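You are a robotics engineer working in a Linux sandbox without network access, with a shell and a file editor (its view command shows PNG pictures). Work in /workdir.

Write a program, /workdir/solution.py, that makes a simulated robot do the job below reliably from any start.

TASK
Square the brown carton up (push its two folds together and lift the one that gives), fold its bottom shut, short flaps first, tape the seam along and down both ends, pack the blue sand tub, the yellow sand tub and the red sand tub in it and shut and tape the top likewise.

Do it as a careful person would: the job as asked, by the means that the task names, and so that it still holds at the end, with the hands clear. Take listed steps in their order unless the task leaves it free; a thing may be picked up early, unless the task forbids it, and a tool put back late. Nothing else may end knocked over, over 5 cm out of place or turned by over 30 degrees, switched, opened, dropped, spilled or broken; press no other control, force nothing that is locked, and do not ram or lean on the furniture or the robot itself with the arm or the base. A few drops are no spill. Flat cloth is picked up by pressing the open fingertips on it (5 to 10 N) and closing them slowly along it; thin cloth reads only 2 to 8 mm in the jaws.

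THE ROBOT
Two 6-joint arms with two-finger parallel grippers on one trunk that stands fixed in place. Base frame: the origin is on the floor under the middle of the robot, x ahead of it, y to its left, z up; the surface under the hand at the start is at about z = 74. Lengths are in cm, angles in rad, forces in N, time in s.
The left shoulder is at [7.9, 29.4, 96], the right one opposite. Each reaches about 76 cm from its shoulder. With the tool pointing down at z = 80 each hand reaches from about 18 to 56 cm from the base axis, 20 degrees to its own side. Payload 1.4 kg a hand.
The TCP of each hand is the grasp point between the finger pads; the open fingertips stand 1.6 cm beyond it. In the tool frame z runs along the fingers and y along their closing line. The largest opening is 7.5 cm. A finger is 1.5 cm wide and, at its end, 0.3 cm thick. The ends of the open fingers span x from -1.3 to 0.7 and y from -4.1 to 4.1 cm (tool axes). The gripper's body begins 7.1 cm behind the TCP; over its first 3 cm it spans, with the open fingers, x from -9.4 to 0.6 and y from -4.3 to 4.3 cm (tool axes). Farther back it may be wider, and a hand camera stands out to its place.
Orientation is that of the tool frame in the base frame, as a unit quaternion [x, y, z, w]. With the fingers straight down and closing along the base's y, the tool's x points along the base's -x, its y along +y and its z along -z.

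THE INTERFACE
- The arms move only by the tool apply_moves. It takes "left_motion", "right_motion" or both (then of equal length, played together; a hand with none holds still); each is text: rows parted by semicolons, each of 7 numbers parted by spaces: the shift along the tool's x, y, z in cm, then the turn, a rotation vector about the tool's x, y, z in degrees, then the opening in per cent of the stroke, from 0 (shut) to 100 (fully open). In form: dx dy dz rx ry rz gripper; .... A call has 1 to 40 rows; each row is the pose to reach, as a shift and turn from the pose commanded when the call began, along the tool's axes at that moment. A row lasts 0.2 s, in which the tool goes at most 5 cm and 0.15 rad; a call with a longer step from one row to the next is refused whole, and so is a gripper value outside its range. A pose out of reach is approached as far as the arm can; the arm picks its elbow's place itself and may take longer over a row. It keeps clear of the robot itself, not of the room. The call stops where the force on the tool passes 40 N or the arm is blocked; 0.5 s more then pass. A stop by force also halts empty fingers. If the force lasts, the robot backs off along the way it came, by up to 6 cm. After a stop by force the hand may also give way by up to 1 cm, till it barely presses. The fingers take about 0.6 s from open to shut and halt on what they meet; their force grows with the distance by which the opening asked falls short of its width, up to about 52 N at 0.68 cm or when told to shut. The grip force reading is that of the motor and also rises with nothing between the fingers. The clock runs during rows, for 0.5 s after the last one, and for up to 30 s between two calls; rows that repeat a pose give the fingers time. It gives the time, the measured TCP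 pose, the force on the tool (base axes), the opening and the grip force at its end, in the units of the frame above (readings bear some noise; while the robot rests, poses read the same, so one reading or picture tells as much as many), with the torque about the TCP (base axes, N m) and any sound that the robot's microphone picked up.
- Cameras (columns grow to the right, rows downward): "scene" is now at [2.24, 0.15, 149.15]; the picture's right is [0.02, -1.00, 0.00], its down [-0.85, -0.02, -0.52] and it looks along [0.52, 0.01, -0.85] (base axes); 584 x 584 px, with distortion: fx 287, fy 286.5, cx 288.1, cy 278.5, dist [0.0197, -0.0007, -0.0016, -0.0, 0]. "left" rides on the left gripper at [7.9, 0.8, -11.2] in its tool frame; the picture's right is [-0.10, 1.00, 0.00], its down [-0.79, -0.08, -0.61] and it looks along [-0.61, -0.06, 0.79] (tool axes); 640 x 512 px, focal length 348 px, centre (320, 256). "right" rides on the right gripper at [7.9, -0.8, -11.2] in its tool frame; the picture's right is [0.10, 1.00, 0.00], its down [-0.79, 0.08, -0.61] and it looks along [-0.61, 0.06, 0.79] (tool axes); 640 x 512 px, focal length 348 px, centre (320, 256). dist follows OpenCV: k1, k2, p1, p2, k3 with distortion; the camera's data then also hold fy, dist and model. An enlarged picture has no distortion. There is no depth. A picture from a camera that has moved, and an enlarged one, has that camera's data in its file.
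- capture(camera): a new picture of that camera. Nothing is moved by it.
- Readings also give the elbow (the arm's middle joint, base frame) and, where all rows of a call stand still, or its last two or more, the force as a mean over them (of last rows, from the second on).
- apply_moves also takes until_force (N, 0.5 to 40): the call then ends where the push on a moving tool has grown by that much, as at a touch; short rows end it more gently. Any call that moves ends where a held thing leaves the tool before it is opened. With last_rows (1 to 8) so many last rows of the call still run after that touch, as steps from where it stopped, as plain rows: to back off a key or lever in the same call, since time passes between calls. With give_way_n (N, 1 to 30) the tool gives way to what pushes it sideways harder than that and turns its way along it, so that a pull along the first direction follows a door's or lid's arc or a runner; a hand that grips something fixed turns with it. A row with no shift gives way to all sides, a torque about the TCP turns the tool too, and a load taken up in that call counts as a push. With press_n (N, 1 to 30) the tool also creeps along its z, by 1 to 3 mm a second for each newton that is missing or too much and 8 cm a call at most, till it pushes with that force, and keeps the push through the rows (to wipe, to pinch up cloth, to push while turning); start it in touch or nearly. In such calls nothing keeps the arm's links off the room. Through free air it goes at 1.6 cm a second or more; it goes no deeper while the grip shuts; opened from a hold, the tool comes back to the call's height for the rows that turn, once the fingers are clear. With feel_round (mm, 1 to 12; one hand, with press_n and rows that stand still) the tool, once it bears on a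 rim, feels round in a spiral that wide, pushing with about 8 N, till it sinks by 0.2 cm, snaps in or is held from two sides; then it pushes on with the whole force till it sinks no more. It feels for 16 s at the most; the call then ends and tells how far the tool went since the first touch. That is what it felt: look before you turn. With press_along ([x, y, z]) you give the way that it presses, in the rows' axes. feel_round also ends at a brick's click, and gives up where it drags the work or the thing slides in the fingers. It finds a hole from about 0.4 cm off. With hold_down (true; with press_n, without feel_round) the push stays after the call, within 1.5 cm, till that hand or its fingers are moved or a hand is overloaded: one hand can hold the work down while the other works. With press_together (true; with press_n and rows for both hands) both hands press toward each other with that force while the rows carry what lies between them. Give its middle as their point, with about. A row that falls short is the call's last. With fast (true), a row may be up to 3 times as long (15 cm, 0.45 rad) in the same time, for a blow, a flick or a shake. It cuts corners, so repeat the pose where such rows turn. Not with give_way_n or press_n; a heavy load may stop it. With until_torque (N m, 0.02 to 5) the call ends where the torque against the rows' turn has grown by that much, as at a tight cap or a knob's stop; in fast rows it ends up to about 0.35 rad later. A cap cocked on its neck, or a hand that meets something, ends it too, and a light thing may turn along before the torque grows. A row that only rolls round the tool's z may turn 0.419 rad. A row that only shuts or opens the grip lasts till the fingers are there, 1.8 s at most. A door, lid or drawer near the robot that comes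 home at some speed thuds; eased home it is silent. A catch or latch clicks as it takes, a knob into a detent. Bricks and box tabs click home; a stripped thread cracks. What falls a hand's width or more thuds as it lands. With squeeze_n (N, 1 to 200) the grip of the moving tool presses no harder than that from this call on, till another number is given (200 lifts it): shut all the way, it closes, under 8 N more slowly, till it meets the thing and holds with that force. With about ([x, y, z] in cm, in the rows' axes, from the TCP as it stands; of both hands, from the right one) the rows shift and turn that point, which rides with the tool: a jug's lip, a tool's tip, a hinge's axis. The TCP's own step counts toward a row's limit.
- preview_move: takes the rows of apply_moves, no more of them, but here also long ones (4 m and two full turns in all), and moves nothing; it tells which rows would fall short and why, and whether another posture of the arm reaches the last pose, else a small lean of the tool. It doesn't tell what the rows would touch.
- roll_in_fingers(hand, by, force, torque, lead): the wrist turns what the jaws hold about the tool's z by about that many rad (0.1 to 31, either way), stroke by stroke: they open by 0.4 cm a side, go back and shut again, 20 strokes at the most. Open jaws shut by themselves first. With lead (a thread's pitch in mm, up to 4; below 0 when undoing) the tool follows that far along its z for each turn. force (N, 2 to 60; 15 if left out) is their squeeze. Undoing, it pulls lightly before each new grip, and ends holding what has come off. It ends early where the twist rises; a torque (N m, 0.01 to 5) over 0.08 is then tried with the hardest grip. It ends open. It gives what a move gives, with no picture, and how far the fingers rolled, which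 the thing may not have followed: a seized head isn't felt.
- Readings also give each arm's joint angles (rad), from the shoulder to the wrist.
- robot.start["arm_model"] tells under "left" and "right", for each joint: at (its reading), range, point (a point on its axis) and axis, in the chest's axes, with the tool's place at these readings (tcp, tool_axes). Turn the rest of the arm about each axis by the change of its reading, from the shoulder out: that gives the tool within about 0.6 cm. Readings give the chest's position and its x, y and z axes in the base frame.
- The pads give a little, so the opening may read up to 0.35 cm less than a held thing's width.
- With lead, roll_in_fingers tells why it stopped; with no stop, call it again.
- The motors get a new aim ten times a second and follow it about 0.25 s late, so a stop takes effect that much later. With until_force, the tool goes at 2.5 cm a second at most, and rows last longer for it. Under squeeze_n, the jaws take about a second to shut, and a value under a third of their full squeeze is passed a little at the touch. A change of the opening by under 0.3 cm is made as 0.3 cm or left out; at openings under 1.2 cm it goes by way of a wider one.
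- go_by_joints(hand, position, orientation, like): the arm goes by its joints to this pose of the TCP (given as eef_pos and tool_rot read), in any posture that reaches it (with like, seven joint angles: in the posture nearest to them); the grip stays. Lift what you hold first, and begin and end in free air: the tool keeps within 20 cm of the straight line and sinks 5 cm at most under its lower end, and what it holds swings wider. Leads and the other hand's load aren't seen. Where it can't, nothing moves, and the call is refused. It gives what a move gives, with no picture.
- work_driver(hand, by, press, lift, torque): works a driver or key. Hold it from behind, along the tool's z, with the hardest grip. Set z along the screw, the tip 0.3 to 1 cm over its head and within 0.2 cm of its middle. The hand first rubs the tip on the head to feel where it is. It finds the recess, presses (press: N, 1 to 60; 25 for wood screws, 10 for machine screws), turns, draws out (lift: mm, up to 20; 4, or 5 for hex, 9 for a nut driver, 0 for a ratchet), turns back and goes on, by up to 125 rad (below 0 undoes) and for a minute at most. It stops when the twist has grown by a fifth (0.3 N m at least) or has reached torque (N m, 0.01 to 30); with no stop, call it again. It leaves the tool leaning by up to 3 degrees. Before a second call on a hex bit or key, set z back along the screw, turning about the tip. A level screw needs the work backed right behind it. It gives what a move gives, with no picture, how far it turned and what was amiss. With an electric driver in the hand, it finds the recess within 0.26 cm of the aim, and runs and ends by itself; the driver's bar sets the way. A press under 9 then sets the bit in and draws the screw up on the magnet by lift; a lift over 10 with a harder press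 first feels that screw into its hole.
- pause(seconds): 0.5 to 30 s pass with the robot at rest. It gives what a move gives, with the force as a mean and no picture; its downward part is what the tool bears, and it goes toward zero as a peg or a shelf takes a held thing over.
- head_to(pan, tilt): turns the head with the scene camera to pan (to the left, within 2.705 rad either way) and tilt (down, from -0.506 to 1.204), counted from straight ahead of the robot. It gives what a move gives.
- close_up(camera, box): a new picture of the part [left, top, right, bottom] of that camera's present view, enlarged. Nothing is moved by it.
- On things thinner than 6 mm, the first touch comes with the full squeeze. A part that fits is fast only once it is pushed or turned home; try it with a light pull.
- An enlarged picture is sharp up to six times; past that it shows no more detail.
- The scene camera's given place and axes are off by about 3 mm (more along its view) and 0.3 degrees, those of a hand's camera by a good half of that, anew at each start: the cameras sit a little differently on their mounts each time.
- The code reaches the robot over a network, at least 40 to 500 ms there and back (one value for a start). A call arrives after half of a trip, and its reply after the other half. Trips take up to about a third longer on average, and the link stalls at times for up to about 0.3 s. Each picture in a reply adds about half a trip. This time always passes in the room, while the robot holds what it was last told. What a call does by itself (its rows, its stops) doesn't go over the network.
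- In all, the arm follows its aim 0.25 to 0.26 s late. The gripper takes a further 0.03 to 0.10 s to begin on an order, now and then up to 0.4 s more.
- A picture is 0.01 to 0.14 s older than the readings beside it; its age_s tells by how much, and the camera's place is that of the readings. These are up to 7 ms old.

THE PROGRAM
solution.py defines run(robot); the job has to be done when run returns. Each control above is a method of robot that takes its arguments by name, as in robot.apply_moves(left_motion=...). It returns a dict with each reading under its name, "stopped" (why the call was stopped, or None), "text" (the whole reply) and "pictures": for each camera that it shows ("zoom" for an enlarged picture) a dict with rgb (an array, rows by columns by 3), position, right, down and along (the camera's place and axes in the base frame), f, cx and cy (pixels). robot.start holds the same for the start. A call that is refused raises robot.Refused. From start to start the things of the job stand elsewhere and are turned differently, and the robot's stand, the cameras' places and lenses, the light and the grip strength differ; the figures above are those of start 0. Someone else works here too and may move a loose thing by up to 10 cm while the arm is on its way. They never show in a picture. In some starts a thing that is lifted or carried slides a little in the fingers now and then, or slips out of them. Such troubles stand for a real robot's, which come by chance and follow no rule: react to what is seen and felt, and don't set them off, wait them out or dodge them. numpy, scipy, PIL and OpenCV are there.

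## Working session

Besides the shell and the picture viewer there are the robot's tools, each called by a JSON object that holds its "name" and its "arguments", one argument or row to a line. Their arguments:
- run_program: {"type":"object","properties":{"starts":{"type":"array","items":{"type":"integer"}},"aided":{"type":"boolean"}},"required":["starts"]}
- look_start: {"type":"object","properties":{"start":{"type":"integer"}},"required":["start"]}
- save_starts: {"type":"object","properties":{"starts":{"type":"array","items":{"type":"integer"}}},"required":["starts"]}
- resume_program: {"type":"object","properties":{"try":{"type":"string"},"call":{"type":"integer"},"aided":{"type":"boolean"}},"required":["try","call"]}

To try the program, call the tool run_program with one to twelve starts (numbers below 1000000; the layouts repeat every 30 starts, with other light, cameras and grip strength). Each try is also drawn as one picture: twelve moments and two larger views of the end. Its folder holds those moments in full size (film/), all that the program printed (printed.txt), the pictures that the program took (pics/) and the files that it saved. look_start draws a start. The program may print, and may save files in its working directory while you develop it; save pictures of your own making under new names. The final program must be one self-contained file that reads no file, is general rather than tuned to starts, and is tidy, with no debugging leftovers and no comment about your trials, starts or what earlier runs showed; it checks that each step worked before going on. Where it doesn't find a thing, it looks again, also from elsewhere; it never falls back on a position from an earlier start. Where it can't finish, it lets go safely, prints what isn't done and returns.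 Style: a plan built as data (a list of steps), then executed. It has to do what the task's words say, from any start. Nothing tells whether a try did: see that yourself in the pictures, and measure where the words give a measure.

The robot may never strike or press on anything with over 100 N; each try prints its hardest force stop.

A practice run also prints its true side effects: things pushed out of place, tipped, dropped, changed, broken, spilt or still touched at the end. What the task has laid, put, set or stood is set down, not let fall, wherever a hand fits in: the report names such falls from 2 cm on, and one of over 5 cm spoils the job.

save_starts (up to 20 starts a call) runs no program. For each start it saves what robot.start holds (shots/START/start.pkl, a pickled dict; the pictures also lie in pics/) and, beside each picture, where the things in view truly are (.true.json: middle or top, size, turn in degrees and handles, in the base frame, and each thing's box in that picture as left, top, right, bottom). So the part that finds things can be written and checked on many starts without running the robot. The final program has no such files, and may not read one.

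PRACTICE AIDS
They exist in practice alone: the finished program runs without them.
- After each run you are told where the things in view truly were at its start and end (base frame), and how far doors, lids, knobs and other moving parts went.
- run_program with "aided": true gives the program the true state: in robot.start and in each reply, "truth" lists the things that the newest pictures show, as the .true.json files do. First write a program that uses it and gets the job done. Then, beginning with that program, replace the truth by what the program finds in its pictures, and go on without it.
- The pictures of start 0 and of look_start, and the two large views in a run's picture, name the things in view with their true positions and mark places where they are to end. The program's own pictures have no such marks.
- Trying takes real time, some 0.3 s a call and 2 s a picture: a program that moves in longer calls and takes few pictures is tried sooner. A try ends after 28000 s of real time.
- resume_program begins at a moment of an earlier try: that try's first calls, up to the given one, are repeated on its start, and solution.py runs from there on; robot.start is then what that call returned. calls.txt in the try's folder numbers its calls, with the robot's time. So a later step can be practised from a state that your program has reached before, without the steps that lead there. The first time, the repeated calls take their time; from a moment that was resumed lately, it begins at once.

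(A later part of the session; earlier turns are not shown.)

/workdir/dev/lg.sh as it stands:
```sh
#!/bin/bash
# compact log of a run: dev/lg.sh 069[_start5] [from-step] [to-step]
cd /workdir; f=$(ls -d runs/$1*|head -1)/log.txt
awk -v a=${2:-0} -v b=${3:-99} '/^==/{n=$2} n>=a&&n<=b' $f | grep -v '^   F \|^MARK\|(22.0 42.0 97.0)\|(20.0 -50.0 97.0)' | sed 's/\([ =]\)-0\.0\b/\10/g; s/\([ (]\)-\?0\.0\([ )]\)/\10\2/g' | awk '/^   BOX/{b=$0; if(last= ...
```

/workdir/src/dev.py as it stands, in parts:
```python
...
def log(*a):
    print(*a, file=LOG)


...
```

```bash
cd /workdir && for r in 078_start23 080_start5 080_start8 080_start27 078_start2 077_start6; do echo == $r; awk '/^==/{n=$2} n==12||n==25' runs/$r/log.txt | grep -B3 -A1 'F(-0.0 -0.0 -12.0)\|F(0.0 0.0 -12.0)' | cut -c1-220 | grep -v '^--' | head -24; done
```

```text
== 078_start23
t562 l (44.5 -20.4 99.7) e(-0.1 0.2 0.2) w7.5 
   CONFIRM (-0.0 0.0 0.0 0.1) misfit 0.05 gain 0.00
t563 l (44.5 -20.4 95.9) e(0.0 -0.1 0.6) w7.5 
t566 l (44.5 -20.4 92.1) e(-0.1 -0.1 0.1) F(0.0 0.0 -12.0)lag(-3.1 4.2 -8.8) w3.0 
   ANG Bbf=90 Btf=1 Bw=93 fbf=90 ftf=0 lbf=90 ltf=0 lw=87 rbf=90 rtf=0 rw=87 [43.1, -28.9, 86.6] -46.0 90
t591 l (43.1 -19.0 95.1) e(0.0 0.1 -0.1) w0.0 
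t594 l (47.7 -14.6 95.2) e(0.0 -0.1 0.3) w0.0 
t595 l (47.7 -14.6 91.7) e(0.1 -0.1 0.9) w0.0 
t597 l (47.8 -14.6 92.6) e(-0.0 0.1 -0.5) F(0.0 0.0 -12.0)lag(-2.2 2.8 -8.8) w0.0 
   ANG Bbf=90 Btf=1 Bw=93 fbf=90 ftf=0 lbf=90 ltf=0 lw=87 rbf=90 rtf=0 rw=87 [43.1, -28.6, 86.6] -45.0 90
t1159 l (44.4 -22.0 92.4) e(-0.1 0.2 0.0) w7.5 
   CONFIRM (0.1 0.2 -0.1 1.4) misfit 0.06 gain 0.01
t1161 l (44.4 -22.0 88.6) e(0.1 -0.1 0.7) w7.5 
t1164 l (44.4 -22.0 84.8) e(-0.6 0.7 -0.1) F(0.0 0.0 -12.0)lag(-2.9 3.9 -8.3) w2.9 
   ANG Bbf=90 Btf=90 Bw=91 fbf=90 ftf=90 lbf=90 ltf=90 lw=89 rbf=90 rtf=90 rw=89 [54.0, -20.5, 79.2] -51.0 90
t1188 l (43.1 -20.5 87.8) e(0.0 0.2 -0.4) w0.0 
t1191 l (47.7 -16.2 87.9) e(0.1 0.1 0.3) w0.0 
t1192 l (47.7 -16.2 84.4) e(0.1 0.0 0.8) w0.0 
t1194 l (47.8 -16.1 85.2) e(-0.1 0.1 -0.5) F(0.0 0.0 -12.0)lag(-2.5 3.1 -8.7) w0.0 
   ANG Bbf=90 Btf=90 Bw=91 fbf=90 ftf=90 lbf=90 ltf=90 lw=89 rbf=90 rtf=90 rw=89 [54.0, -20.5, 79.2] -51.0 90
== 080_start5
t592 l (45.3 -8.0 99.7) e(-0.1 -0.1 0.1) w7.5 
   CONFIRM (-0.0 -0.0 0.2 -0.0) misfit 0.06 gain -0.00
t593 l (45.3 -8.0 95.9) e(0.0 -0.2 0.7) w7.5 
t596 l (45.3 -8.0 92.1) e(-0.3 0.4 -0.1) F(0.0 0.0 -12.0)lag(-3.9 3.8 -8.0) w3.0 
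   ANG Bbf=90 Btf=1 Bw=92 fbf=90 ftf=1 lbf=90 ltf=0 lw=88 rbf=91 rtf=0 rw=88 [42.2, -17.0, 86.6] -49.0 90
t622 l (44.0 -6.5 95.1) e(-0.1 0.0 -0.1) w0.0 
t624 l (48.5 -2.4 95.2) e(-0.0 -0.1 0.3) w0.0 
t625 l (48.5 -2.4 91.7) e(0.1 -0.3 0.7) w0.0 
t627 l (48.6 -2.8 92.4) e(0.1 0.1 -0.5) F(0.0 0.0 -12.0)lag(-1.4 1.8 -6.7) w0.0 
   ANG Bbf=90 Btf=1 Bw=92 fbf=90 ftf=1 lbf=90 ltf=0 lw=88 rbf=91 rtf=0 rw=88 [35.6, -9.7, 86.6] -56.0 90
t747 l (44.9 -7.7 99.7) e(0.1 0.5 0.2) w7.5 
   CONFIRM (0.0 0.0 0.0 0.2) misfit 0.05 gain 0.00
t749 l (44.9 -7.7 95.9) e(0.0 0.2 0.4) w7.5 
t752 l (44.9 -7.7 92.1) e(-1.1 1.4 -0.1) F(0.0 0.0 -12.0)lag(-3.2 2.9 -8.0) w3.0 
   ANG Bbf=90 Btf=-0 Bw=92 fbf=90 ftf=2 lbf=90 ltf=1 lw=88 rbf=91 rtf=0 rw=87 [41.6, -16.7, 86.6] -48.0 90
t777 l (43.6 -6.2 95.1) e(0.1 0.1 -0.2) w0.0 
t779 l (48.0 -2.2 95.2) e(0.0 0.2 0.3) w0.0 
t780 l (48.0 -2.2 91.7) e(0.1 0.1 0.7) w0.0 
t782 l (48.1 -2.1 92.4) e(0.0 0.1 -0.5) F(0.0 0.0 -12.0)lag(-1.4 1.9 -6.6) w0.0 
   ANG Bbf=90 Btf=-0 Bw=92 fbf=90 ftf=2 lbf=90 ltf=1 lw=88 rbf=91 rtf=0 rw=88 [41.7, -16.8, 86.6] -48.0 90
t1358 l (45.0 -9.4 92.4) e(0.1 0.1 0.3) w7.5 
   CONFIRM (0.1 0.1 -0.3 0.2) misfit 0.06 gain 0.00
t1359 l (45.0 -9.4 88.6) e(0.3 0.0 0.5) w7.5 
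t1362 l (45.0 -9.4 84.8) e(-0.6 0.6 -0.2) F(0.0 0.0 -12.0)lag(-3.9 4.0 -7.5) w3.0 
== 080_start8
t618 l (48.1 -17.4 99.7) e(-0.2 0.1 0.2) w7.5 
   CONFIRM (0.0 0.0 0.1 -0.1) misfit 0.05 gain 0.00
t620 l (48.1 -17.4 95.9) e(0.2 -0.2 0.8) w7.5 
t623 l (48.1 -17.4 92.1) e(-0.0 0.0 0.3) F(0.0 0.0 -12.0)lag(-3.4 3.9 -9.0) w3.0 
   ANG Bbf=90 Btf=1 Bw=92 fbf=90 ftf=1 lbf=90 ltf=0 lw=88 rbf=90 rtf=-0 rw=88 [45.5, -26.0, 86.6] -47.0 90
t653 l (46.8 -15.9 95.1) e(0.0 -0.0 -0.3) w0.0 
t656 l (51.3 -11.6 95.2) e(-0.1 -0.1 -0.0) w0.0 
t657 l (51.3 -11.6 91.7) e(0.1 -0.1 1.0) w0.0 
t659 l (51.4 -11.8 92.7) e(0.0 0.0 -0.6) F(0.0 0.0 -12.0)lag(-1.9 2.4 -8.6) w0.0 
   ANG Bbf=90 Btf=1 Bw=92 fbf=90 ftf=1 lbf=90 ltf=0 lw=88 rbf=90 rtf=-0 rw=88 [45.1, -25.4, 86.6] -46.0 90
t1262 l (47.8 -18.4 92.4) e(0.1 0.1 0.1) w7.5 
   CONFIRM (0.1 0.1 -0.2 1.7) misfit 0.08 gain 0.01
t1264 l (47.8 -18.4 88.6) e(0.2 -0.1 0.6) w7.5 
t1267 l (47.8 -18.4 84.8) e(-0.7 0.5 0.2) F(0.0 0.0 -12.0)lag(-3.1 4.0 -8.5) w3.0 
   ANG Bbf=90 Btf=90 Bw=91 fbf=90 ftf=90 lbf=90 ltf=90 lw=89 rbf=90 rtf=90 rw=89 [56.5, -16.8, 79.2] -50.0 90
t1296 l (46.5 -16.9 87.8) e(-0.1 -0.1 -0.3) w0.0 
t1298 l (51.1 -12.5 87.9) e(-0.0 0.1 0.2) w0.0 
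t1300 l (51.1 -12.5 84.4) e(0.1 -0.0 0.9) w0.0 
t1302 l (51.2 -12.5 85.3) e(-0.0 0.1 -0.6) F(0.0 0.0 -12.0)lag(-2.4 2.7 -8.4) w0.0 
   ANG Bbf=90 Btf=90 Bw=91 fbf=90 ftf=90 lbf=90 ltf=90 lw=89 rbf=90 rtf=90 rw=89 [56.5, -16.8, 79.2] -50.0 90
== 080_start27
t524 l (44.9 -11.4 99.7) e(-0.1 0.3 0.1) w7.5 
   CONFIRM (0.0 0.0 -0.1 1.0) misfit 0.06 gain 0.00
t526 l (44.9 -11.4 95.9) e(0.1 -0.0 0.6) w7.5 
t529 l (44.9 -11.4 92.1) e(-0.6 0.9 0.0) F(0.0 0.0 -12.0)lag(-3.6 3.5 -8.1) w3.0 
   ANG Bbf=90 Btf=-0 Bw=93 fbf=90 ftf=2 lbf=90 ltf=0 lw=87 rbf=91 rtf=0 rw=87 [42.1, -19.9, 86.6] -46.0 90
t552 l (43.5 -10.0 95.1) e(0.2 0.1 -0.0) w0.0 
t554 l (47.8 -5.6 95.2) e(0.1 0.1 0.3) w0.0 
t556 l (47.8 -5.6 91.7) e(0.3 -0.0 0.8) w0.0 
t558 l (48.1 -5.6 92.5) e(-0.0 0.1 -0.5) F(0.0 0.0 -12.0)lag(-2.0 2.2 -7.3) w0.0 
   ANG Bbf=90 Btf=0 Bw=93 fbf=90 ftf=2 lbf=90 ltf=0 lw=87 rbf=91 rtf=0 rw=87 [42.1, -19.8, 86.6] -46.0 90
t1191 l (44.8 -13.2 92.4) e(0.0 0.0 0.1) w7.5 
   CONFIRM (0.0 0.2 -0.6 1.1) misfit 0.08 gain 0.01
t1193 l (44.8 -13.2 88.6) e(0.2 -0.0 0.6) w7.5 
t1196 l (44.8 -13.2 84.8) e(-0.6 0.7 -0.0) F(0.0 0.0 -12.0)lag(-3.8 4.1 -7.7) w2.9 
   ANG Bbf=90 Btf=90 Bw=91 fbf=90 ftf=90 lbf=90 ltf=90 lw=89 rbf=90 rtf=90 rw=89 [53.3, -11.4, 79.2] -50.0 90
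t1221 l (43.5 -11.7 87.8) e(0.1 -0.1 0.1) w0.0 
t1223 l (48.1 -7.3 87.9) e(0.1 -0.0 0.3) w0.0 
t1224 l (48.1 -7.3 84.4) e(0.2 -0.1 0.7) w0.0 
t1226 l (48.2 -7.4 85.1) e(0.0 0.2 -0.5) F(0.0 0.0 -12.0)lag(-2.4 2.4 -7.1) w0.0 
   ANG Bbf=90 Btf=90 Bw=91 fbf=90 ftf=90 lbf=90 ltf=90 lw=89 rbf=90 rtf=90 rw=89 [53.3, -11.4, 79.2] -50.0 90
== 078_start2
t555 l (47.6 -17.5 99.7) e(-0.1 0.0 0.3) w7.5 
   CONFIRM (-0.0 0.0 0.1 0.1) misfit 0.07 gain 0.00
t557 l (47.6 -17.5 95.9) e(0.1 -0.2 0.8) w7.5 
t560 l (47.6 -17.5 92.1) e(0.0 -0.3 0.3) F(0.0 0.0 -12.0)lag(-3.5 4.3 -8.8) w3.0 
   ANG Bbf=90 Btf=1 Bw=92 fbf=90 ftf=0 lbf=90 ltf=0 lw=88 rbf=91 rtf=0 rw=88 [45.0, -26.2, 86.6] -48.0 90
t584 l (46.2 -16.0 95.1) e(0.2 -0.2 -0.3) w0.0 
t586 l (50.6 -11.7 95.2) e(-0.0 0.0 0.3) w0.0 
t587 l (50.6 -11.7 91.7) e(0.2 -0.1 1.0) w0.0 
t589 l (50.8 -11.8 92.7) e(-0.1 0.0 -0.5) F(0.0 0.0 -12.0)lag(-2.0 2.6 -8.7) w0.0 
   ANG Bbf=90 Btf=1 Bw=92 fbf=90 ftf=0 lbf=90 ltf=0 lw=88 rbf=91 rtf=0 rw=88 [45.0, -26.1, 86.6] -48.0 90
t1141 l (47.5 -18.5 92.4) e(0.0 0.1 0.1) w7.5 
   CONFIRM (0.1 0.1 -0.1 1.6) misfit 0.08 gain 0.01
t1143 l (47.5 -18.5 88.6) e(0.2 -0.1 0.7) w7.5 
t1146 l (47.5 -18.5 84.8) e(-0.6 0.7 0.1) F(0.0 0.0 -12.0)lag(-3.2 3.8 -8.3) w3.0 
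   ANG Bbf=90 Btf=90 Bw=91 fbf=90 ftf=90 lbf=90 ltf=90 lw=89 rbf=90 rtf=90 rw=89 [56.4, -17.3, 79.2] -51.0 90
t1170 l (46.2 -17.0 87.8) e(0.2 -0.1 -0.1) w0.0 
t1172 l (50.8 -12.6 87.9) e(0.2 -0.1 0.4) w0.0 
t1173 l (50.8 -12.6 84.4) e(0.4 -0.1 0.8) w0.0 
t1176 l (51.1 -12.7 85.2) e(-0.0 0.1 -0.4) F(0.0 0.0 -12.0)lag(-2.4 2.9 -8.7) w0.0 
   ANG Bbf=90 Btf=90 Bw=91 fbf=90 ftf=90 lbf=90 ltf=90 lw=89 rbf=90 rtf=90 rw=89 [56.4, -17.3, 79.2] -51.0 90
== 077_start6
t564 l (44.9 -16.7 99.7) e(-0.0 0.1 0.1) w7.5 
   CONFIRM (-0.1 0.0 0.3 0.5) misfit 0.07 gain 0.00
t566 l (44.9 -16.7 95.9) e(0.0 -0.2 0.3) w7.5 
t569 l (44.9 -16.7 92.1) e(-0.4 0.4 0.2) F(0.0 0.0 -12.0)lag(-3.2 4.0 -8.5) w2.9 
   ANG Bbf=90 Btf=0 Bw=93 fbf=90 ftf=2 lbf=90 ltf=0 lw=87 rbf=91 rtf=-0 rw=87 [41.2, -25.2, 86.6] -46.0 90
t595 l (43.5 -15.3 95.1) e(0.2 -0.1 -0.1) w0.0 
t597 l (48.0 -11.0 95.2) e(-0.0 0.0 0.2) w0.0 
t599 l (48.0 -11.0 91.7) e(0.1 0.0 0.8) w0.0 
t601 l (48.1 -11.0 92.5) e(0.0 0.2 -0.6) F(0.0 0.0 -12.0)lag(-2.2 2.5 -7.9) w0.0 
   ANG Bbf=90 Btf=0 Bw=93 fbf=90 ftf=2 lbf=90 ltf=0 lw=87 rbf=91 rtf=-0 rw=87 [41.2, -25.2, 86.6] -46.0 90
t1166 l (44.9 -18.5 92.4) e(0.1 0.1 0.0) w7.5 
   CONFIRM (-0.0 0.0 -0.0 1.2) misfit 0.08 gain 0.00
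t1168 l (44.9 -18.5 88.6) e(0.1 -0.1 0.6) w7.5 
t1171 l (44.9 -18.5 84.8) e(-0.4 0.7 0.1) F(0.0 0.0 -12.0)lag(-3.4 4.2 -8.1) w3.0 
   ANG Bbf=90 Btf=90 Bw=91 fbf=90 ftf=90 lbf=90 ltf=90 lw=89 rbf=90 rtf=90 rw=89 [52.4, -17.0, 79.2] -51.0 90
t1197 l (43.7 -17.0 87.8) e(0.1 0.0 -0.3) w0.0 
t1200 l (48.2 -12.8 87.9) e(0.1 0.1 0.2) w0.0 
t1201 l (48.2 -12.8 84.4) e(0.1 -0.0 0.7) w0.0 
t1203 l (48.4 -12.8 85.1) e(-0.0 0.1 -0.5) F(0.0 0.0 -12.0)lag(-2.5 2.9 -7.8) w0.0 
   ANG Bbf=90 Btf=90 Bw=91 fbf=90 ftf=90 lbf=90 ltf=90 lw=89 rbf=90 rtf=90 rw=89 [52.4, -17.0, 79.2] -51.0 90
```

```bash
cd /workdir && W=200 dev/lg.sh 080_start5 12 12 | head -90; cat runs/080_start5/printed.txt | head; ls runs/080_start5 | head -80 | tr '\n' ' '
```

```text
== 12 tape the bottom
   GUN 52.8 -35.1 yaw 63.8 misfit 0.05
   SEEN red tape gun (52.0 -38.9) err (0.1 0.5) 0.8
t580 r (49.8 -47.3 83.4) e(-0.2 0.1 0.2) w6.0 
   HAND gun 2.2 -0.19999999999999973
t582 r (50.7 -45.8 76.6) e(0 -0.1 0.1) w6.0 
t583 r (50.7 -45.8 76.6) e(-0.1 0 0.1) w2.2 
t585 r (50.7 -45.8 80.6) e(0.1 0.1 -0.3) w2.2 
t592 l (45.3 -8.0 99.7) e(-0.1 -0.1 0.1) w7.5 
   CONFIRM (0 0 0.2 0) misfit 0.06 gain -0.00
t593 l (45.3 -8.0 95.9) e(0 -0.2 0.7) w7.5 
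t596 l (45.3 -8.0 92.1) e(-0.3 0.4 -0.1) F(0 0.0 -12.0)lag(-3.9 3.8 -8.0) w3.0 
   ANG Bbf=90 Btf=1 Bw=92 fbf=90 ftf=1 lbf=90 ltf=0 lw=88 rbf=91 rtf=0 rw=88 [42.2, -17.0, 86.6] -49.0 90
   BOX bottom up (48.1 -11.4 131.4 88.1 90.0 90.0 90.0 90.0) misfit 0.03 err (0.1 0.7 0) yaw 0 skew 88
   ANG Bbf=90 Btf=1 Bw=92 fbf=90 ftf=1 lbf=90 ltf=0 lw=88 rbf=91 rtf=0 rw=88 [42.2, -17.0, 86.6] -49.0 90
t605 r (59.3 -24.1 90.0) e(0.1 0 -0.1) w2.2 
   ROLLER (-0.7 -0.2 0.1) misfit 0.14
   GUN true-model s -0.1 n -0.6 z -0.1 115.0 90
t608 (-3.0 -5.0) -> s -3.23 z -4.97 n 0.10 
t609 (-1.8 -5.0 0 2.5) -> s -1.41 z -4.91 n -0.09 
t610 (-1.4 -5.0 0 3.8) -> s -1.25 z -4.88 n -0.03 rip
t611 (-1.3 -2.0 0 3.8) -> s -1.21 z -2.24 n -0.08 rip
t612 (-1.3 -1.5 0 3.8) -> s -1.25 z -1.83 n -0.10 
t613 (-1.3 -1.1 0 3.8) -> s -1.24 z -1.17 n -0.11 
t614 (-1.3 -0.7 0 3.8) -> s -1.18 z -0.82 n -0.13 
t615 (-1.3 -0.3 0 3.8) -> s -1.07 z -0.27 n -0.13 
t615 (-1.3 0.1 0 3.8) -> s -0.39 z 0.64 n 0.32 
t617 (0.7 0.9 0 0.0 6.0) -> s -1.36 z -1.62 n -1.84 rip
t619 (7.2 -1.6 0 0.5 6.0) -> s 3.18 z -4.76 n -2.33 rip
t622 l (44.0 -6.5 95.1) e(-0.1 0 -0.1) w0.0 
t624 l (48.5 -2.4 95.2) e(0 -0.1 0.3) w0.0 
t625 l (48.5 -2.4 91.7) e(0.1 -0.3 0.7) w0.0 
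t627 l (48.6 -2.8 92.4) e(0.1 0.1 -0.5) F(0 0.0 -12.0)lag(-1.4 1.8 -6.7) w0.0 
   ANG Bbf=90 Btf=1 Bw=92 fbf=90 ftf=1 lbf=90 ltf=0 lw=88 rbf=91 rtf=0 rw=88 [35.6, -9.7, 86.6] -56.0 90
t629 (11.6 -5.1 -18.3 0.3 6.0) -> s 6.96 z -6.92 n -4.05 snap
t631 (15.6 -6.9 -36.7 0.3 6.0) -> s 7.90 z -5.78 n -5.94 
t632 (19.6 -5.8 -55.0 0.3 6.0) -> s 11.61 z -3.16 n -7.72 
   ANG Bbf=90 Btf=-1 Bw=92 fbf=90 ftf=1 lbf=90 ltf=2 lw=88 rbf=91 rtf=0 rw=88 [31.3, -1.8, 86.6] -77.0 90
   GUN true-model s -0.1 n -0.9 z 0.2 -66.0 85
t634 (20.1 -3.2 -55.0 0 4.5) -> s 13.74 z -1.51 n -6.41 
t635 (20.6 -3.2 -55.0 0 4.5) -> s 13.89 z -1.41 n -6.38 
t636 (21.1 -3.2 -55.0 0 4.5) -> s 14.34 z -1.18 n -6.31 
t636 (21.6 -3.2 -55.0 0 4.5) -> s 14.59 z -1.05 n -6.25 
t637 (22.1 -3.2 -55.0 0 4.5) -> s 15.03 z -0.83 n -6.17 
t638 (22.6 -3.2 -55.0 0 4.5) -> s 15.41 z -0.66 n -6.23 
t639 (23.1 -3.2 -55.0 0 4.5) -> s 15.80 z -0.48 n -6.21 
t640 (23.6 -3.2 -55.0 0 4.5) -> s 16.18 z -0.34 n -6.22 
t640 (24.1 -3.2 -55.0 0 4.5) -> s 16.56 z -0.19 n -6.22 
t641 (24.6 -3.2 -55.0 0 4.5) -> s 20.45 z 0.26 n -2.88 
t642 (25.1 -3.2 -55.0 0 4.5) -> s 21.42 z 0.25 n -2.07 
t643 (25.6 -3.2 -55.0 0 4.5) -> s 22.04 z 0.26 n -1.89 
t644 (26.1 -3.2 -55.0 0 4.5) -> s 22.92 z 0.27 n -1.47 
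t645 (22.9 -5.6 -55.0 -2.0 1.5) -> s 19.25 z 0.16 n -0.74 
t647 (19.2 -5.6 -55.0 -3.8 1.0) -> s 14.54 z 0.19 n -1.61 
t649 (14.5 -9.1 -55.0 -3.8) -> s 9.31 z -2.92 n -2.50 
   ANG Bbf=90 Btf=1 Bw=93 fbf=90 ftf=0 lbf=90 ltf=3 lw=87 rbf=91 rtf=0 rw=87 [31.5, -1.7, 86.7] -77.0 90
   GUN true-model s 0.4 n -0.8 z 0.2 -56.0 92
t650 (14.5 -9.1 -46.0 -3.8) -> s 8.58 z -4.52 n -2.25 
t651 (14.5 -9.1 -41.0 -3.8) -> s 8.17 z -5.50 n -2.29 
t652 (14.5 -9.1 -38.0 -3.8) -> s 8.22 z -5.84 n -2.18 
t653 (14.5 -9.1 -35.0 -3.8) -> s 8.32 z -6.29 n -2.01 
t654 (16.0 -9.1 -40.0) -> s 9.45 z -5.37 n -2.71 
t657 l (50.8 -0.8 95.4) e(-0.2 0 0.5) w0.0 
t664 (17.5 -1.2 -40.0) -> s 17.39 z -1.05 n 0.14 
t673 r (53.5 -35.7 110.8) e(0 0.2 0.2) w2.2 
t679 r (50.5 -46.1 81.7) e(0.1 0.1 0.5) w2.2 
t680 r (50.5 -46.1 77.2) e(0.1 0 0.4) w2.2 
t683 r (50.4 -46.4 76.4) e(-0.1 0 0.1) w6.0 
t684 r (49.7 -47.8 83.4) e(-0.3 0.1 -0.4) w6.0 
   BOX bottom up (34.4 7.2 117.2 88.4 90.0 90.0 90.0 90.0) misfit 0.04 err (0.3 0.7 0) yaw -0.5 skew 87
   ANG Bbf=90 Btf=1 Bw=93 fbf=90 ftf=0 lbf=90 ltf=1 lw=87 rbf=91 rtf=0 rw=87 [27.1, 3.2, 86.6] -62.0 90
   COVER [-6. -4. -3. 68.]
   COVER [-2.  1.  4. 31.]
   BOX bottom up (34.4 7.1 117.2 88.4 92.0 88.0 90.0 90.0) misfit 0.04 err (0.3 0.6 0) yaw -0.5 skew 87
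   ANG Bbf=90 Btf=1 Bw=93 fbf=90 ftf=0 lbf=90 ltf=1 lw=87 rbf=91 rtf=0 rw=87 [27.1, 3.2, 86.6] -62.0 90
FAILED 12 tape the bottom
== 12 tape the bottom
   GUN 52.7 -35.6 yaw 64.6 misfit 0.07
   SEEN red tape gun (51.9 -39.4) err (0.2 0.4) 0.6
t736 r (49.7 -47.8 83.4) e(0.1 -0.1 0.1) w6.0 
   HAND gun 2.2 -0.19999999999999973
t737 r (50.7 -46.3 76.6) e(0.1 -0.2 0.3) w6.0 
t739 r (50.7 -46.3 76.6) e(0.1 -0.1 0.3) w2.2 
t740 r (50.7 -46.3 80.6) e(0 0.0 0) w2.2 
t747 l (44.9 -7.7 99.7) e(0.1 0.5 0.2) w7.5 
   CONFIRM (0 0.0 0 0.2) misfit 0.05 gain 0.00
t749 l (44.9 -7.7 95.9) e(0 0.2 0.4) w7.5 
t752 l (44.9 -7.7 92.1) e(-1.1 1.4 -0.1) F(0 0.0 -12.0)lag(-3.2 2.9 -8.0) w3.0 
   ANG Bbf=90 Btf=-0 Bw=92 fbf=90 ftf=2 lbf=90 ltf=1 lw=88 rbf=91 rtf=0 rw=87 [41.6, -16.7, 86.6] -48.0 90
   BOX bottom up (47.8 -11.2 132.2 87.6 90.0 90.0 90.0 90.0) misfit 0.03 err (0.3 0.6 0) yaw 0 skew 88
Trouble with "stand the carton bottom up": a move was stopped: out of reach.
The carton is packed and taped.
box_0015.jpg box_0067.jpg box_0157.jpg box_0193.jpg box_0230.jpg box_0294.jpg box_0311.jpg box_0342.jpg box_0385.jpg box_0439.jpg box_0474.jpg box_0513.jpg box_0538.jpg box_0557.jpg box_0572.jpg box_0596.jpg box_0689.jpg box_0713.jpg box_0728.jpg box_0751.jpg box_0834.jpg box_0855.jpg box_0868.jpg box_0907.jpg box_0935.jpg box_0978.jpg box_1048.jpg box_1089.jpg box_1096.jpg box_1163.jpg box_1214.jpg box_1267.jpg box_1303.jpg box_1323.jpg box_1338.jpg box_1362.jpg box_1443.jpg cal_left.pkl cal_right.pkl calls.txt film film.png gun_0015.jpg gun_0513.jpg gun_0538.jpg gun_0572.jpg gun_0689.jpg gun_0728.jpg gun_1303.jpg gun_1338.jpg gun_1443.jpg gun_1468.jpg log.txt pics printed.txt roller_0605.jpg roller_0761.jpg roller_1371.jpg solution.py state_0.pkl state_1.pkl state_10.pkl state_11.pkl state_12.pkl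 state_13.pkl state_14.pkl state_15.pkl state_16.pkl state_17.pkl state_18.pkl state_19.pkl state_2.pkl state_20.pkl state_21.pkl state_22.pkl state_23.pkl state_24.pkl state_25.pkl state_26.pkl state_3.pkl 
```

```bash
cd /workdir && for r in 078_start23 080_start5 080_start8 080_start27 078_start2 077_start6; do echo == $r; awk '/^==/{n=$2} n==12||n==25' runs/$r/log.txt | grep -B3 -A1 '^t[0-9]* ([0-9.-]* [0-9.-]* 0.0 0.0 6.0)' | cut -c1-120 | sed 's/ 0.0 3.8//' | tr '\n' '|' | sed 's/|--|/\n/g'; echo; done
```

```text
== 078_start23
t584 (-1.3 -1.1) -> s -1.02 z -0.90 n -0.14 |t584 (-1.3 -0.7) -> s -0.84 z -0.57 n -0.16 |t585 (-1.3 -0.3) -> s 1.02 z 0.57 n 0.00 rip|t587 (1.0 0.5 0.0 0.0 6.0) -> s 3.13 z 0.31 n -0.33 rip|t589 (7.2 0.3 0.0 0.5 6.0) -> s 6.59 z 0.35 n 0.04 rip
t1180 (-1.3 -1.1) -> s -1.38 z -1.60 n -0.17 |t1181 (-1.3 -0.7) -> s -1.36 z -1.03 n -0.13 |t1182 (-1.3 -0.3) -> s -0.49 z 0.17 n 0.11 rip|t1184 (0.7 0.5 0.0 0.0 6.0) -> s 2.67 z 0.25 n -0.53 rip|t1186 (7.2 0.3 0.0 0.5 6.0) -> s 6.27 z 0.36 n -0.16 rip|
== 080_start5
t614 (-1.3 -0.7) -> s -1.18 z -0.82 n -0.13 |t615 (-1.3 -0.3) -> s -1.07 z -0.27 n -0.13 |t615 (-1.3 0.1) -> s -0.39 z 0.64 n 0.32 |t617 (0.7 0.9 0.0 0.0 6.0) -> s -1.36 z -1.62 n -1.84 rip|t619 (7.2 -1.6 0.0 0.5 6.0) -> s 3.18 z -4.76 n -2.33 rip
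t769 (-1.1 -0.7) -> s -1.01 z -0.61 n -0.15 rip|t770 (-1.1 -0.3) -> s -0.56 z 0.25 n 0.00 |t771 (-1.1 0.1) -> s 0.68 z 0.95 n 0.18 rip|t772 (0.9 0.9 0.0 0.0 6.0) -> s 2.42 z 0.75 n -0.40 |t775 (7.4 0.8 0.0 0.5 6.0) -> s 6.94 z 0.77 n -0.09 rip
t1380 (-1.4 -0.7) -> s -1.44 z -0.83 n 0.11 |t1380 (-1.4 -0.3) -> s -1.21 z -0.24 n 0.19 |t1381 (-1.4 0.1) -> s 2.97 z 0.68 n -0.11 rip|t1383 (3.0 0.9 0.0 0.0 6.0) -> s 3.91 z 0.50 n -0.47 rip|t1385 (7.1 0.5 0.0 0.5 6.0) -> s 6.81 z 0.50 n -0.02 rip|
== 080_start8
t644 (-0.5 -1.1) -> s -0.43 z -1.22 n -0.01 |t646 (-0.5 -0.7) -> s -0.42 z -0.68 n -0.04 |t646 (-0.5 -0.3) -> s 1.39 z 0.79 n 0.31 rip|t648 (1.5 0.5 0.0 0.0 6.0) -> s 3.59 z 0.55 n -0.21 rip|t650 (8.0 0.6 0.0 0.5 6.0) -> s 7.49 z 0.58 n 0.13 rip
t1288 (-1.4 -0.7) -> s -1.37 z -0.93 n 0.11 |t1288 (-1.4 -0.3) -> s -1.10 z -0.32 n 0.14 rip|t1290 (-1.4 0.1) -> s 3.71 z 0.54 n -0.04 |t1292 (3.7 0.9 0.0 0.0 6.0) -> s 4.64 z 0.42 n -0.35 rip|t1294 (7.1 0.4 0.0 0.5 6.0) -> s 6.86 z 0.36 n -0.08 rip|
== 080_start27
t544 (-1.4 -1.1) -> s -1.38 z -1.21 n -0.09 |t545 (-1.4 -0.7) -> s -1.02 z -0.31 n 0.23 |t546 (-1.4 -0.3) -> s 1.82 z 0.52 n 0.24 rip|t548 (1.8 0.5 0.0 0.0 6.0) -> s 3.45 z 0.39 n -0.22 rip|t550 (7.1 0.4 0.0 0.5 6.0) -> s 6.73 z 0.38 n 0.13 rip
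t1213 (-1.4 -1.5) -> s -1.37 z -1.73 n 0.15 |t1214 (-1.4 -1.1) -> s -1.34 z -1.36 n 0.11 |t1215 (-1.4 -0.7) -> s -0.39 z -0.16 n 0.26 rip|t1217 (0.6 0.1 0.0 0.0 6.0) -> s 1.64 z -0.03 n -0.19 |t1219 (7.1 -0.0 0.0 0.5 6.0) -> s 6.75 z 0.00 n 0.09 rip|
== 078_start2
t576 (-1.6 -1.1) -> s -1.49 z -0.83 n -0.09 |t577 (-1.6 -0.7) -> s -0.93 z 0.03 n 0.04 rip|t578 (-1.6 -0.3) -> s 0.28 z 0.71 n 0.32 |t579 (0.4 0.5 0.0 0.0 6.0) -> s 2.33 z 0.55 n -0.26 rip|t581 (6.9 0.5 0.0 0.5 6.0) -> s 6.46 z 0.61 n 0.14 rip
t1162 (-1.7 -1.1) -> s -1.70 z -1.49 n 0.05 |t1163 (-1.7 -0.7) -> s -1.71 z -1.06 n 0.03 |t1164 (-1.7 -0.3) -> s -0.47 z 0.32 n 0.27 rip|t1166 (0.3 0.5 0.0 0.0 6.0) -> s 2.05 z 0.25 n -0.35 rip|t1168 (6.8 0.3 0.0 0.5 6.0) -> s 6.39 z 0.23 n 0.20 rip|
== 077_start6
t588 (-1.1 -0.3) -> s -1.02 z -0.07 n -0.13 |t588 (-1.1 0.1) -> s -0.54 z 0.57 n -0.11 rip|t589 (-1.1 0.5) -> s 4.65 z 1.14 n -0.41 |t591 (4.7 1.3 0.0 0.0 6.0) -> s 5.23 z 1.02 n -0.26 rip|t593 (7.4 1.0 0.0 0.5 6.0) -> s 7.00 z 1.02 n -0.08 rip
t1190 (-1.3 -0.7) -> s -1.27 z -0.90 n -0.01 |t1190 (-1.3 -0.3) -> s -1.16 z -0.45 n 0.01 |t1191 (-1.3 0.1) -> s 1.15 z 0.82 n 0.16 rip|t1193 (1.2 0.9 0.0 0.0 6.0) -> s 3.05 z 0.64 n -0.34 rip|t1195 (7.2 0.6 0.0 0.5 6.0) -> s 6.77 z 0.61 n -0.08 rip|
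```

```bash
cd /workdir && cat tmp/g17.py; grep -h 'HAND gun' runs/07[2-9]*/log.txt runs/080*/log.txt | awk '{printf "%.1f/%.1f ", $3, $4}'; ls runs/080_start17/pics | grep right | tr '\n' ' '
```

```text
import sys,json,numpy as np,cv2,glob,pickle
g={'__name__':'lib'}; exec(open('/workdir/solution.py').read(),g); globals().update({k:v for k,v in g.items() if k!='__name__'})
def load(p):
    d=json.load(open(p+'.json')); d['rgb']=cv2.imread(p+'.png')[...,::-1].copy(); return View(d)
LAY=pickle.load(open('/workdir/dev/layouts.pkl','rb'))
class R:
    start=pickle.load(open('/workdir/shots/28/start.pkl','rb'))
job=Job(R); rig=job.rig
for h,a in rig.arms.items(): a.q=a.solve(PARKING[h].p-PARKING[h].R@TIP,PARKING[h].R)[0]
done=set()
for D in sorted(glob.glob('/workdir/runs/0[67]*_start*/pics/006_scene.png'))[::-1]:
    k=int(D.split('start')[1].split('/')[0]); v=load(D[:-4])
    if k in done or abs(v.R[2][1]+.2)>.03: continue
    done.add(k); rig.look=lambda:v; see_table(job); print(k,LAY[k]['d'],job.edge,job.right_end)
for name,al,lo in (('old',7,-2),('new',8,-4),('new',7,-4)):
  out=[]
  for k in range(30):
    L=LAY[k]; job.edge=35+L['d'][0]; flat=Box(vec(*L['flat'][:2],74),L['flat'][2]+180); arm=rig.left; arm.point=TIP
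    p=flat.centre+al*flat.s+.87*Z; p=p+np.clip(job.edge+5-p[0],lo,4)*flat.n
    bl=[tub_block(level(t,78.6)) for t in L['tubs'].values()]+[Block(vec(*L['tray'][:2],74),L['tray'][2],vec(9.5,9.5,1.2))]
    r=[]
    for t,ro in TOUCHING['left']:
        Rr=lean(heading(p-arm.points[0]),t,ro); q,m=arm.solve(p-Rr@TIP,Rr); q2,m2=arm.solve(p+4*Z-Rr@TIP,Rr)
        r+=[min(q[2],q2[2]),min(b.gap(arm.balls(q,0)).min() for b in bl)]
    out.append(r)
  out=np.array(out); print(name,al,lo,'q3',np.sort(out[:,0])[:4].round(2),np.sort(out[:,2])[:4].round(2),'gap',np.sort(out[:,1])[:5].round(1),np.argsort(out[:,1])[:5],np.sort(out[:,3])[:4].round(1))
2.0/0.3 2.0/0.3 2.0/-0.5 1.8/-0.2 2.0/-0.1 2.2/-0.2 2.0/-0.5 1.8/0.0 1.8/0.0 1.8/0.0 2.0/0.1 2.2/0.4 1.8/0.2 2.2/0.2 2.0/-0.7 1.8/-0.2 1.8/-0.2 1.8/-0.2 2.0/-0.1 2.0/0.1 2.0/0.1 2.0/0.1 2.0/-0.5 2.0/-0.1 2.0/-0.1 2.2/0.2 2.0/-0.3 2.0/-0.1 2.0/-0.3 2.0/-0.3 2.0/-0.1 2.0/0.3 1.8/0.2 2.2/0.4 2.0/-0.5 2.2/-0.2 2.0/-0.1 2.2/-0.2 2.0/-0.3 1.8/0.0 2.0/0.1 2.2/0.0 2.2/-0.2 2.2/-0.2 1.8/-0.2 2.0/0.1 2.0/0.1 1.8/0.2 1.6/-0.3 1.4/-0.6 1.8/-0.6 2.0/0.3 2.2/0.2 2.2/0.0 2.0/-0.3 2.2/-0.2 2.2/-0.2 2.2/-0.2 2.2/0.2 2.2/-0.4 2.0/-0.1 2.2/0.0 2.0/0.1 000_right.json 000_right.png 302_right.json 302_right.png 311_right.json 311_right.png 
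```

```bash
cd /workdir && cat > tmp/g18.py <<'E'
import json,numpy as np,cv2
from PIL import Image
ims=[cv2.imread('/workdir/runs/080_start17/pics/%s_right.png'%n) for n in ('302','311')]
cv2.imwrite('/workdir/tmp/m.png',np.hstack(ims))
im=ims[0][...,::-1].astype(float)
for row in (230,260,290,320):
    L=np.log(cv2.GaussianBlur(im,(0,0),.8)+4)[row,270:390:4]
    print(row,np.round(L[:,0]-L[:,1],1))
E
./py tmp/g18.py
```

```text
230 [0.5 0.5 0.3 0.5 0.6 0.6 0.6 0.6 0.6 0.5 0.4 0.4 0.4 0.4 0.4 0.4 0.4 0.4
 0.4 0.4 0.4 0.4 0.5 0.5 0.5 0.5 0.5 0.4 0.4 0.4]
260 [0.2 0.2 0.2 0.2 0.2 0.1 0.1 0.1 0.1 0.2 0.1 0.1 0.1 0.1 0.1 0.1 0.1 0.1
 0.2 0.2 0.3 0.1 0.1 0.1 0.1 0.1 0.1 0.1 0.1 0.1]
290 [0.1 0.1 0.1 0.1 0.1 0.1 0.2 0.2 0.3 0.3 0.2 0.1 0.1 0.2 0.1 0.1 0.1 0.2
 0.2 0.1 0.1 0.1 0.1 0.1 0.1 0.1 0.1 0.1 0.1 0.1]
320 [0.1 0.1 0.1 0.1 0.1 0.1 0.1 0.1 0.1 0.1 0.1 0.1 0.1 0.2 0.1 0.1 0.2 0.2
 0.1 0.1 0.1 0.1 0.1 0.1 0.1 0.1 0.1 0.1 0.1 0.1]
```

View /workdir/tmp/m.png

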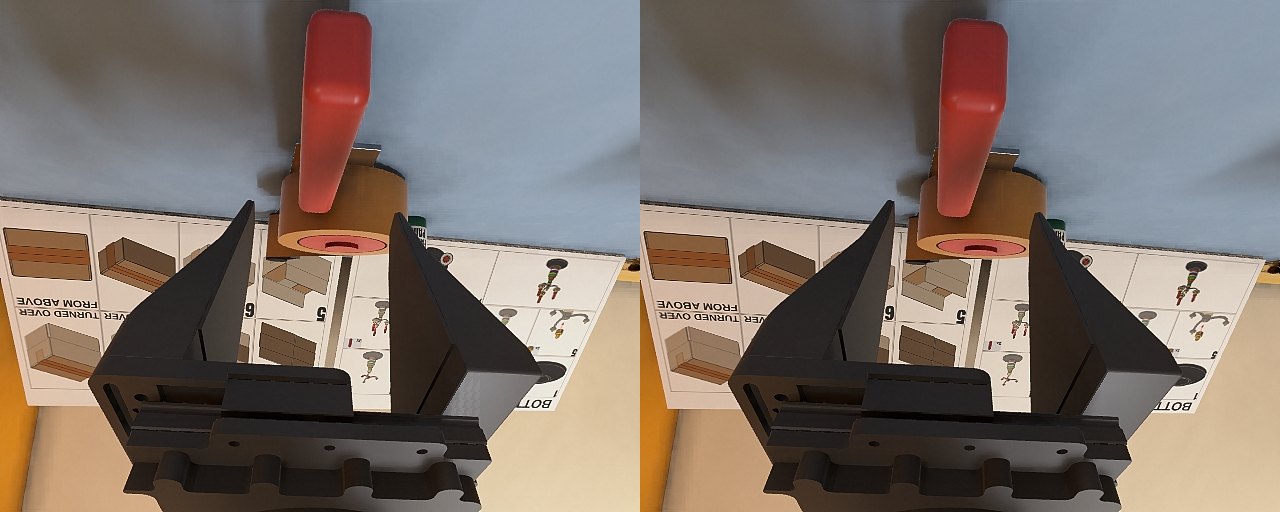

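```bash
cd /workdir && W=400 dev/lg.sh 080_start5 4 5 | tail -22; grep -h "robot's body\|robot itself\|out of reach" runs/0[6-8]*/log.txt | cut -c1-330 | head -20
```

```text
   ANG Bbf=0 Btf=0 Bw=90 fbf=-0 ftf=0 lbf=0 ltf=0 lw=90 rbf=0 [53.0, -5.8, 74.2] -89.0 0
== 5 stand the carton bottom up
t304 r (36.4 -11.3 91.3) e(-10.4 -10.1 -11.9) w7.5  right hand out of reach, approached as far as the arm can: row 30 (row 30: the arm would meet the robot's body; short by 1.0 cm and 0.035 rad)
TROUBLE a move was stopped: out of reach [('stand', 1385), ('travel', 479), ('move', 347), ('play', 424)]
   BENT 0
   ANG Bbf=0 Btf=0 Bw=90 fbf=-0 ftf=0 lbf=0 ltf=0 lw=90 rbf=0 rtf=0 rw=90 [53.0, -5.8, 74.2] -89.0 0
   RENEW right (0 0.0 0) 
   BOX lying (53.0 -5.1 91.3 89.6 0 0.0 0 0.0) misfit 0.08 0.04 err (0.1 0.6 0) yaw -0.1 skew 90
   ANG Bbf=0 Btf=0 Bw=90 fbf=-0 ftf=0 lbf=0 ltf=0 lw=90 rbf=0 rtf=0 rw=90 [53.0, -5.8, 74.2] -89.0 0
FAILED 5 stand the carton bottom up
== 5 stand the carton bottom up
t323 r (37.5 -10.9 92.5) e(-0.1 0.1 -0.2) w7.5 
t324 r (38.6 -10.4 93.5) e(0.1 -0.1 0.1) w7.5 
   CONFIRM (-0.1 0 -0.2 0) misfit 0.05 gain 0.00
t326 r (43.4 -10.3 92.3) e(0 0.1 -0.2) w7.5 
t328 r (43.4 -10.3 92.3) e(0.9 0.4 1.7) w0.3 
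t331 r (39.8 -17.4 105.6) e(-0.3 -0.1 -0.6) w0.3 
t335 r (54.2 -15.6 96.7) e(-0.6 0.2 1.2) w0.3 
t336 r (54.2 -15.6 96.7) e(-0.1 0.1 0.4) w4.5 
t337 r (51.7 -16.0 102.2) e(0.2 0 -0.4) w4.5 
   BOX bottom up (47.0 -11.2 96.6 90.0 0 0.0 0 0.0) misfit 0.03 0.06 err (0.2 0.6 0) yaw -0.4 skew 90
   ANG Bbf=8 Btf=0 Bw=90 fbf=-0 ftf=1 lbf=0 ltf=0 lw=90 rbf=-0 rtf=0 rw=90 [39.1, -12.7, 86.6] -83.0 90
t536 l (47.6 -17.4 104.5) e(-0.6 0.7 -2.6) w6.0  left hand out of reach, approached as far as the arm can: row 2 (row 2: the arm is stretched; short by 0.7 cm and 0.0 rad)
   RECOVER a move was stopped: out of reach
t235 l (37.0 -19.0 100.0) e(0.5 -2.0 -1.6) w7.5  left hand out of reach, approached as far as the arm can: row 13 (row 13: the arm is stretched; short by 0.2 cm and 0.052 rad)
TROUBLE a move was stopped: out of reach [('calibrate', 1209), ('travel', 471), ('move', 340), ('play', 417)]
t879 r (21.6 -49.7 96.5) e(-3.2 29.1 -12.6) w7.5  right hand out of reach, approached as far as the arm can: row 18 (row 18: the arm would meet the robot's body; short by 0.8 cm and 0.035 rad)
TROUBLE a move was stopped: out of reach [('pack', 1756), ('fetch_tub', 1746), ('park', 969), ('travel', 471), ('move', 340), ('play', 417)]
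t304 r (36.4 -11.3 91.3) e(-10.4 -10.1 -11.9) w7.5  right hand out of reach, approached as far as the arm can: row 30 (row 30: the arm would meet the robot's body; short by 1.0 cm and 0.035 rad)
TROUBLE a move was stopped: out of reach [('stand', 1385), ('travel', 479), ('move', 347), ('play', 424)]
```

```bash
cd /workdir && cat dev/dry.py | head -70; cat tmp/h.py | head -20; grep -n '^[0-9]* *30[0-9]\.' runs/080_start5/calls.txt | cut -c1-200 | head -5
```

```text
import sys,os,pickle,time,traceback
import numpy as np
from scipy.spatial.transform import Rotation as Rot
os.makedirs('/tmp/dry',exist_ok=True); os.chdir('/tmp/dry')
g={'__name__':'lib'}; exec(compile(open('/workdir/solution.py').read(),'solution.py','exec'),g)
HANDS=g['HANDS']; vec=g['vec']; Z=g['Z']; Box=g['Box']
class Fake:
    class Refused(Exception): pass
    def __init__(s):
        s.start=pickle.load(open('/workdir/shots/28/start.pkl','rb'))
        s.now=dict(s.start); s.now['stopped']=None; s.now['text']=''
        s.kin={h:g['Arm'](h,s.start['arm_model'][h],vec(0,0,96)) for h in HANDS}
        s.q={h:s.kin[h].q0.copy() for h in HANDS}
        s.cmd={h:s.kin[h].chain(s.q[h])[:2] for h in HANDS}
        s.gap=99; s.rows={h:[] for h in HANDS}; s.true={}
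    def put(s,h,p,R,q):
        s.q[h]=q; s.cmd[h]=(p,R); s.now[h+'_eef_pos']=p; s.now[h+'_tool_rot']=Rot.from_matrix(R).as_quat(); s.now[h+'_joint angles']=np.insert(q,2,0)
    def apply_moves(s,**k):
        rows={h:[np.array(r.split(),float) for r in k[h+'_motion'].split(';')] for h in HANDS if h+'_motion' in k}
        base=dict(s.cmd); n=len(next(iter(rows.values()))); arms=g['DEV']['rig'].arms; worst=99
        for i in range(n):
            for h in rows:
                r=rows[h][i]; p0,R0=base[h]; prev=s.cmd[h]
                p=p0+R0@r[:3]; R=R0@Rot.from_rotvec(np.radians(r[3:6])).as_matrix()
                assert np.linalg.norm(p-prev[0])<=5.001 and np.linalg.norm(g['rotvec'](prev[1].T@R))<=.1501,'step'
                s.put(h,p,R,s.kin[h].ik(p,R,s.q[h])[0]); s.now[h+'_width']=round(max(r[6]*.075,g['DEV'].get('width',{}).get(h,0)),2)
            if s.rows:
                for h in rows: s.true[h]=s.rows[h].pop(0) if s.rows[h] else (print("   DIVIDED",h) or s.true[h])
            a,b=[arms[h].balls(s.true.get(h,s.q[h])) for h in HANDS]
            Dm=np.linalg.norm(a[:,None,:3]-b[None,:,:3],axis=2)-a[:,None,3]-b[None,:,3]
            if Dm.min()<worst: worst=Dm.min(); pair=tuple(int(t) for t in np.unravel_index(Dm.argmin(),Dm.shape))
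        for h in rows:
            p,R=s.kin[h].chain(s.true[h])[:2]; s.now[h+'_eef_pos']=p; s.now[h+'_tool_rot']=Rot.from_matrix(R).as_quat(); s.now[h+'_joint angles']=np.insert(s.true[h],2,0)
        if worst<3: print('   arms gap %.1f'%worst,'%d/%d'%pair)
        s.gap=min(s.gap,worst)
        s.now['time']+=n*.2+.5
        return dict(s.now,text='')
    def pause(s,seconds): s.now['time']+=seconds; return dict(s.now)
    def capture(s,camera): return dict(s.now,pictures={camera:s.start['pictures'][camera]})
    def close_up(s,camera,box): return dict(s.now,pictures={'zoom':s.start['pictures'][camera]})
    def go_by_joints(s,**k): return dict(s.now)
    def head_to(s,**k): return dict(s.now)
r=Fake()
dr=g['dev_row']
ALL=[]
g['dev_row']=lambda a,q,m:(dr(a,q,m),r.rows[a.name].append(q),ALL.append((a.name,q,a.point)))
if 'RESUME' in g:
    st=pickle.loads(g['RESUME'])
    for h in HANDS:
        a=st['arms'][h]; r.put(h,*a['command'],r.kin[h].ik(*a['command'],a['q'])[0])
    r.start=dict(r.now,pictures=r.start['pictures'])
LAY=pickle.load(open('/workdir/dev/layouts.pkl','rb'))[int(os.environ.get('L',28))]
D=vec(*LAY['d'],0); Block=g['Block']
def see_table(job):
    job.edge=35+D[0]; job.right_end=-85; job.table=np.zeros(3)
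    job.rig.blocks['table']=Block(vec(job.edge+50,0,64),0,vec(50,120,10)); job.rig.blocks['boards']=Block(vec(job.edge+58,0,74),0,vec(20,120,60))
def see_tray(job): job.rig.blocks['tray']=Block(vec(*LAY['tray'][:2],74),LAY['tray'][2],vec(9.5,9.5,1.2))
RNG=np.random.default_rng(int(os.environ.get('SEED',0))); NOISE=float('SEED' in os.environ)
if NOISE:
    for c in LAY['tubs']:
        if RNG.random()<.3:
            for _ in range(50):
                p=np.array(LAY['tubs'][c][:2])+RNG.uniform(3,10)*g['toward'](RNG.uniform(0,360))[:2]
                if min(np.hypot(*(p-np.array(LAY['tubs'][o][:2]))) for o in LAY['tubs'] if o!=c)>5.5 and np.abs((p-LAY['tray'][:2])@g['turn'](Z,LAY['tray'][2])[:2,:2]).max()<7: LAY['tubs'][c]=vec(*p,76); break
    def noisy(f,dyaw,sd):
        def h(job,*a):
            f(job,*a); job.expect(box=Box(job.box.centre+vec(*RNG.normal(0,sd,2),0),job.box.yaw+RNG.normal(dyaw,2.5)))
        return h
    def cal(job,hand):
        a=job.rig.arms[hand]; a.dq=np.radians(RNG.normal(0,1,6)*(.8,.8,.8,2.5,2.5,2.5)); a.dp=RNG.normal(0,1,3)*(1.2,.5,.5); a.reckon_aim()
import sys,json,numpy as np,cv2,glob,pickle
g={'__name__':'lib'}; exec(open('/workdir/solution.py').read(),g); globals().update({k:v for k,v in g.items() if k!='__name__'})
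g['log']=lambda *a:0; g['dev_overlay']=lambda *a:0
LAY=pickle.load(open('/workdir/dev/layouts.pkl','rb'))
for k in range(30):
    class R:
        start=pickle.load(open('/workdir/shots/%d/start.pkl'%k,'rb'))
    tr=[t for f in glob.glob('/workdir/shots/%d/pics/*.true.json'%k)+glob.glob('/workdir/shots/%d/*.true.json'%k) for t in (lambda j:j if isinstance(j,list) else j.get('things',[]))(json.load(open(f))) if t['name']=='red tape gun']
    job=Job(R); rig=job.rig; v=View(R.start['pictures']['scene']); rig.look=lambda:v; rig.zoom=lambda *a:v; rig.face=lambda *a:0
    L=LAY[k]; job.table=table_colour(v); job.edge=35+L['d'][0]; job.right_end=-86.5+L['d'][1]
    s=''
    view,colours,hidden=glance(job)
    guesses=[Gun(vec(x+L['d'][0],y+L['d'][1],GUN_HEIGHT),0) for x in (64,58,61,67,70) for y in (-53,-49,-57)]
    try:
        gun=fit_gun(job,view,colours,hidden,guesses); s='fit %s %.0f  rel %s'%(f1(gun.hub[:2]),gun.yaw,f1(gun.hub[:2]-L['d']))
        vis=(silhouette(view,gun_shape(gun.hub,turn(Z,gun.yaw)))>0); s+=' seen %.2f'%(1-hidden[vis].mean())
    except Trouble as e: s='-'
    t=''
    if tr: c=np.array(tr[0]['centre'][:2]); y=tr[0]['yaw']; hub=c+(turn(Z,y)@vec(3.8,.95,0))[:2]; t='TRUE %s %d rel %s'%(f1(hub),y,f1(hub-L['d']))
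    print(k,L['d'],s,t,'tray',f1(np.array(L['tray'][:2])-L['d']),L['tray'][2])
138:138 304.2 s apply_moves
139:139 304.3 s close_up
```

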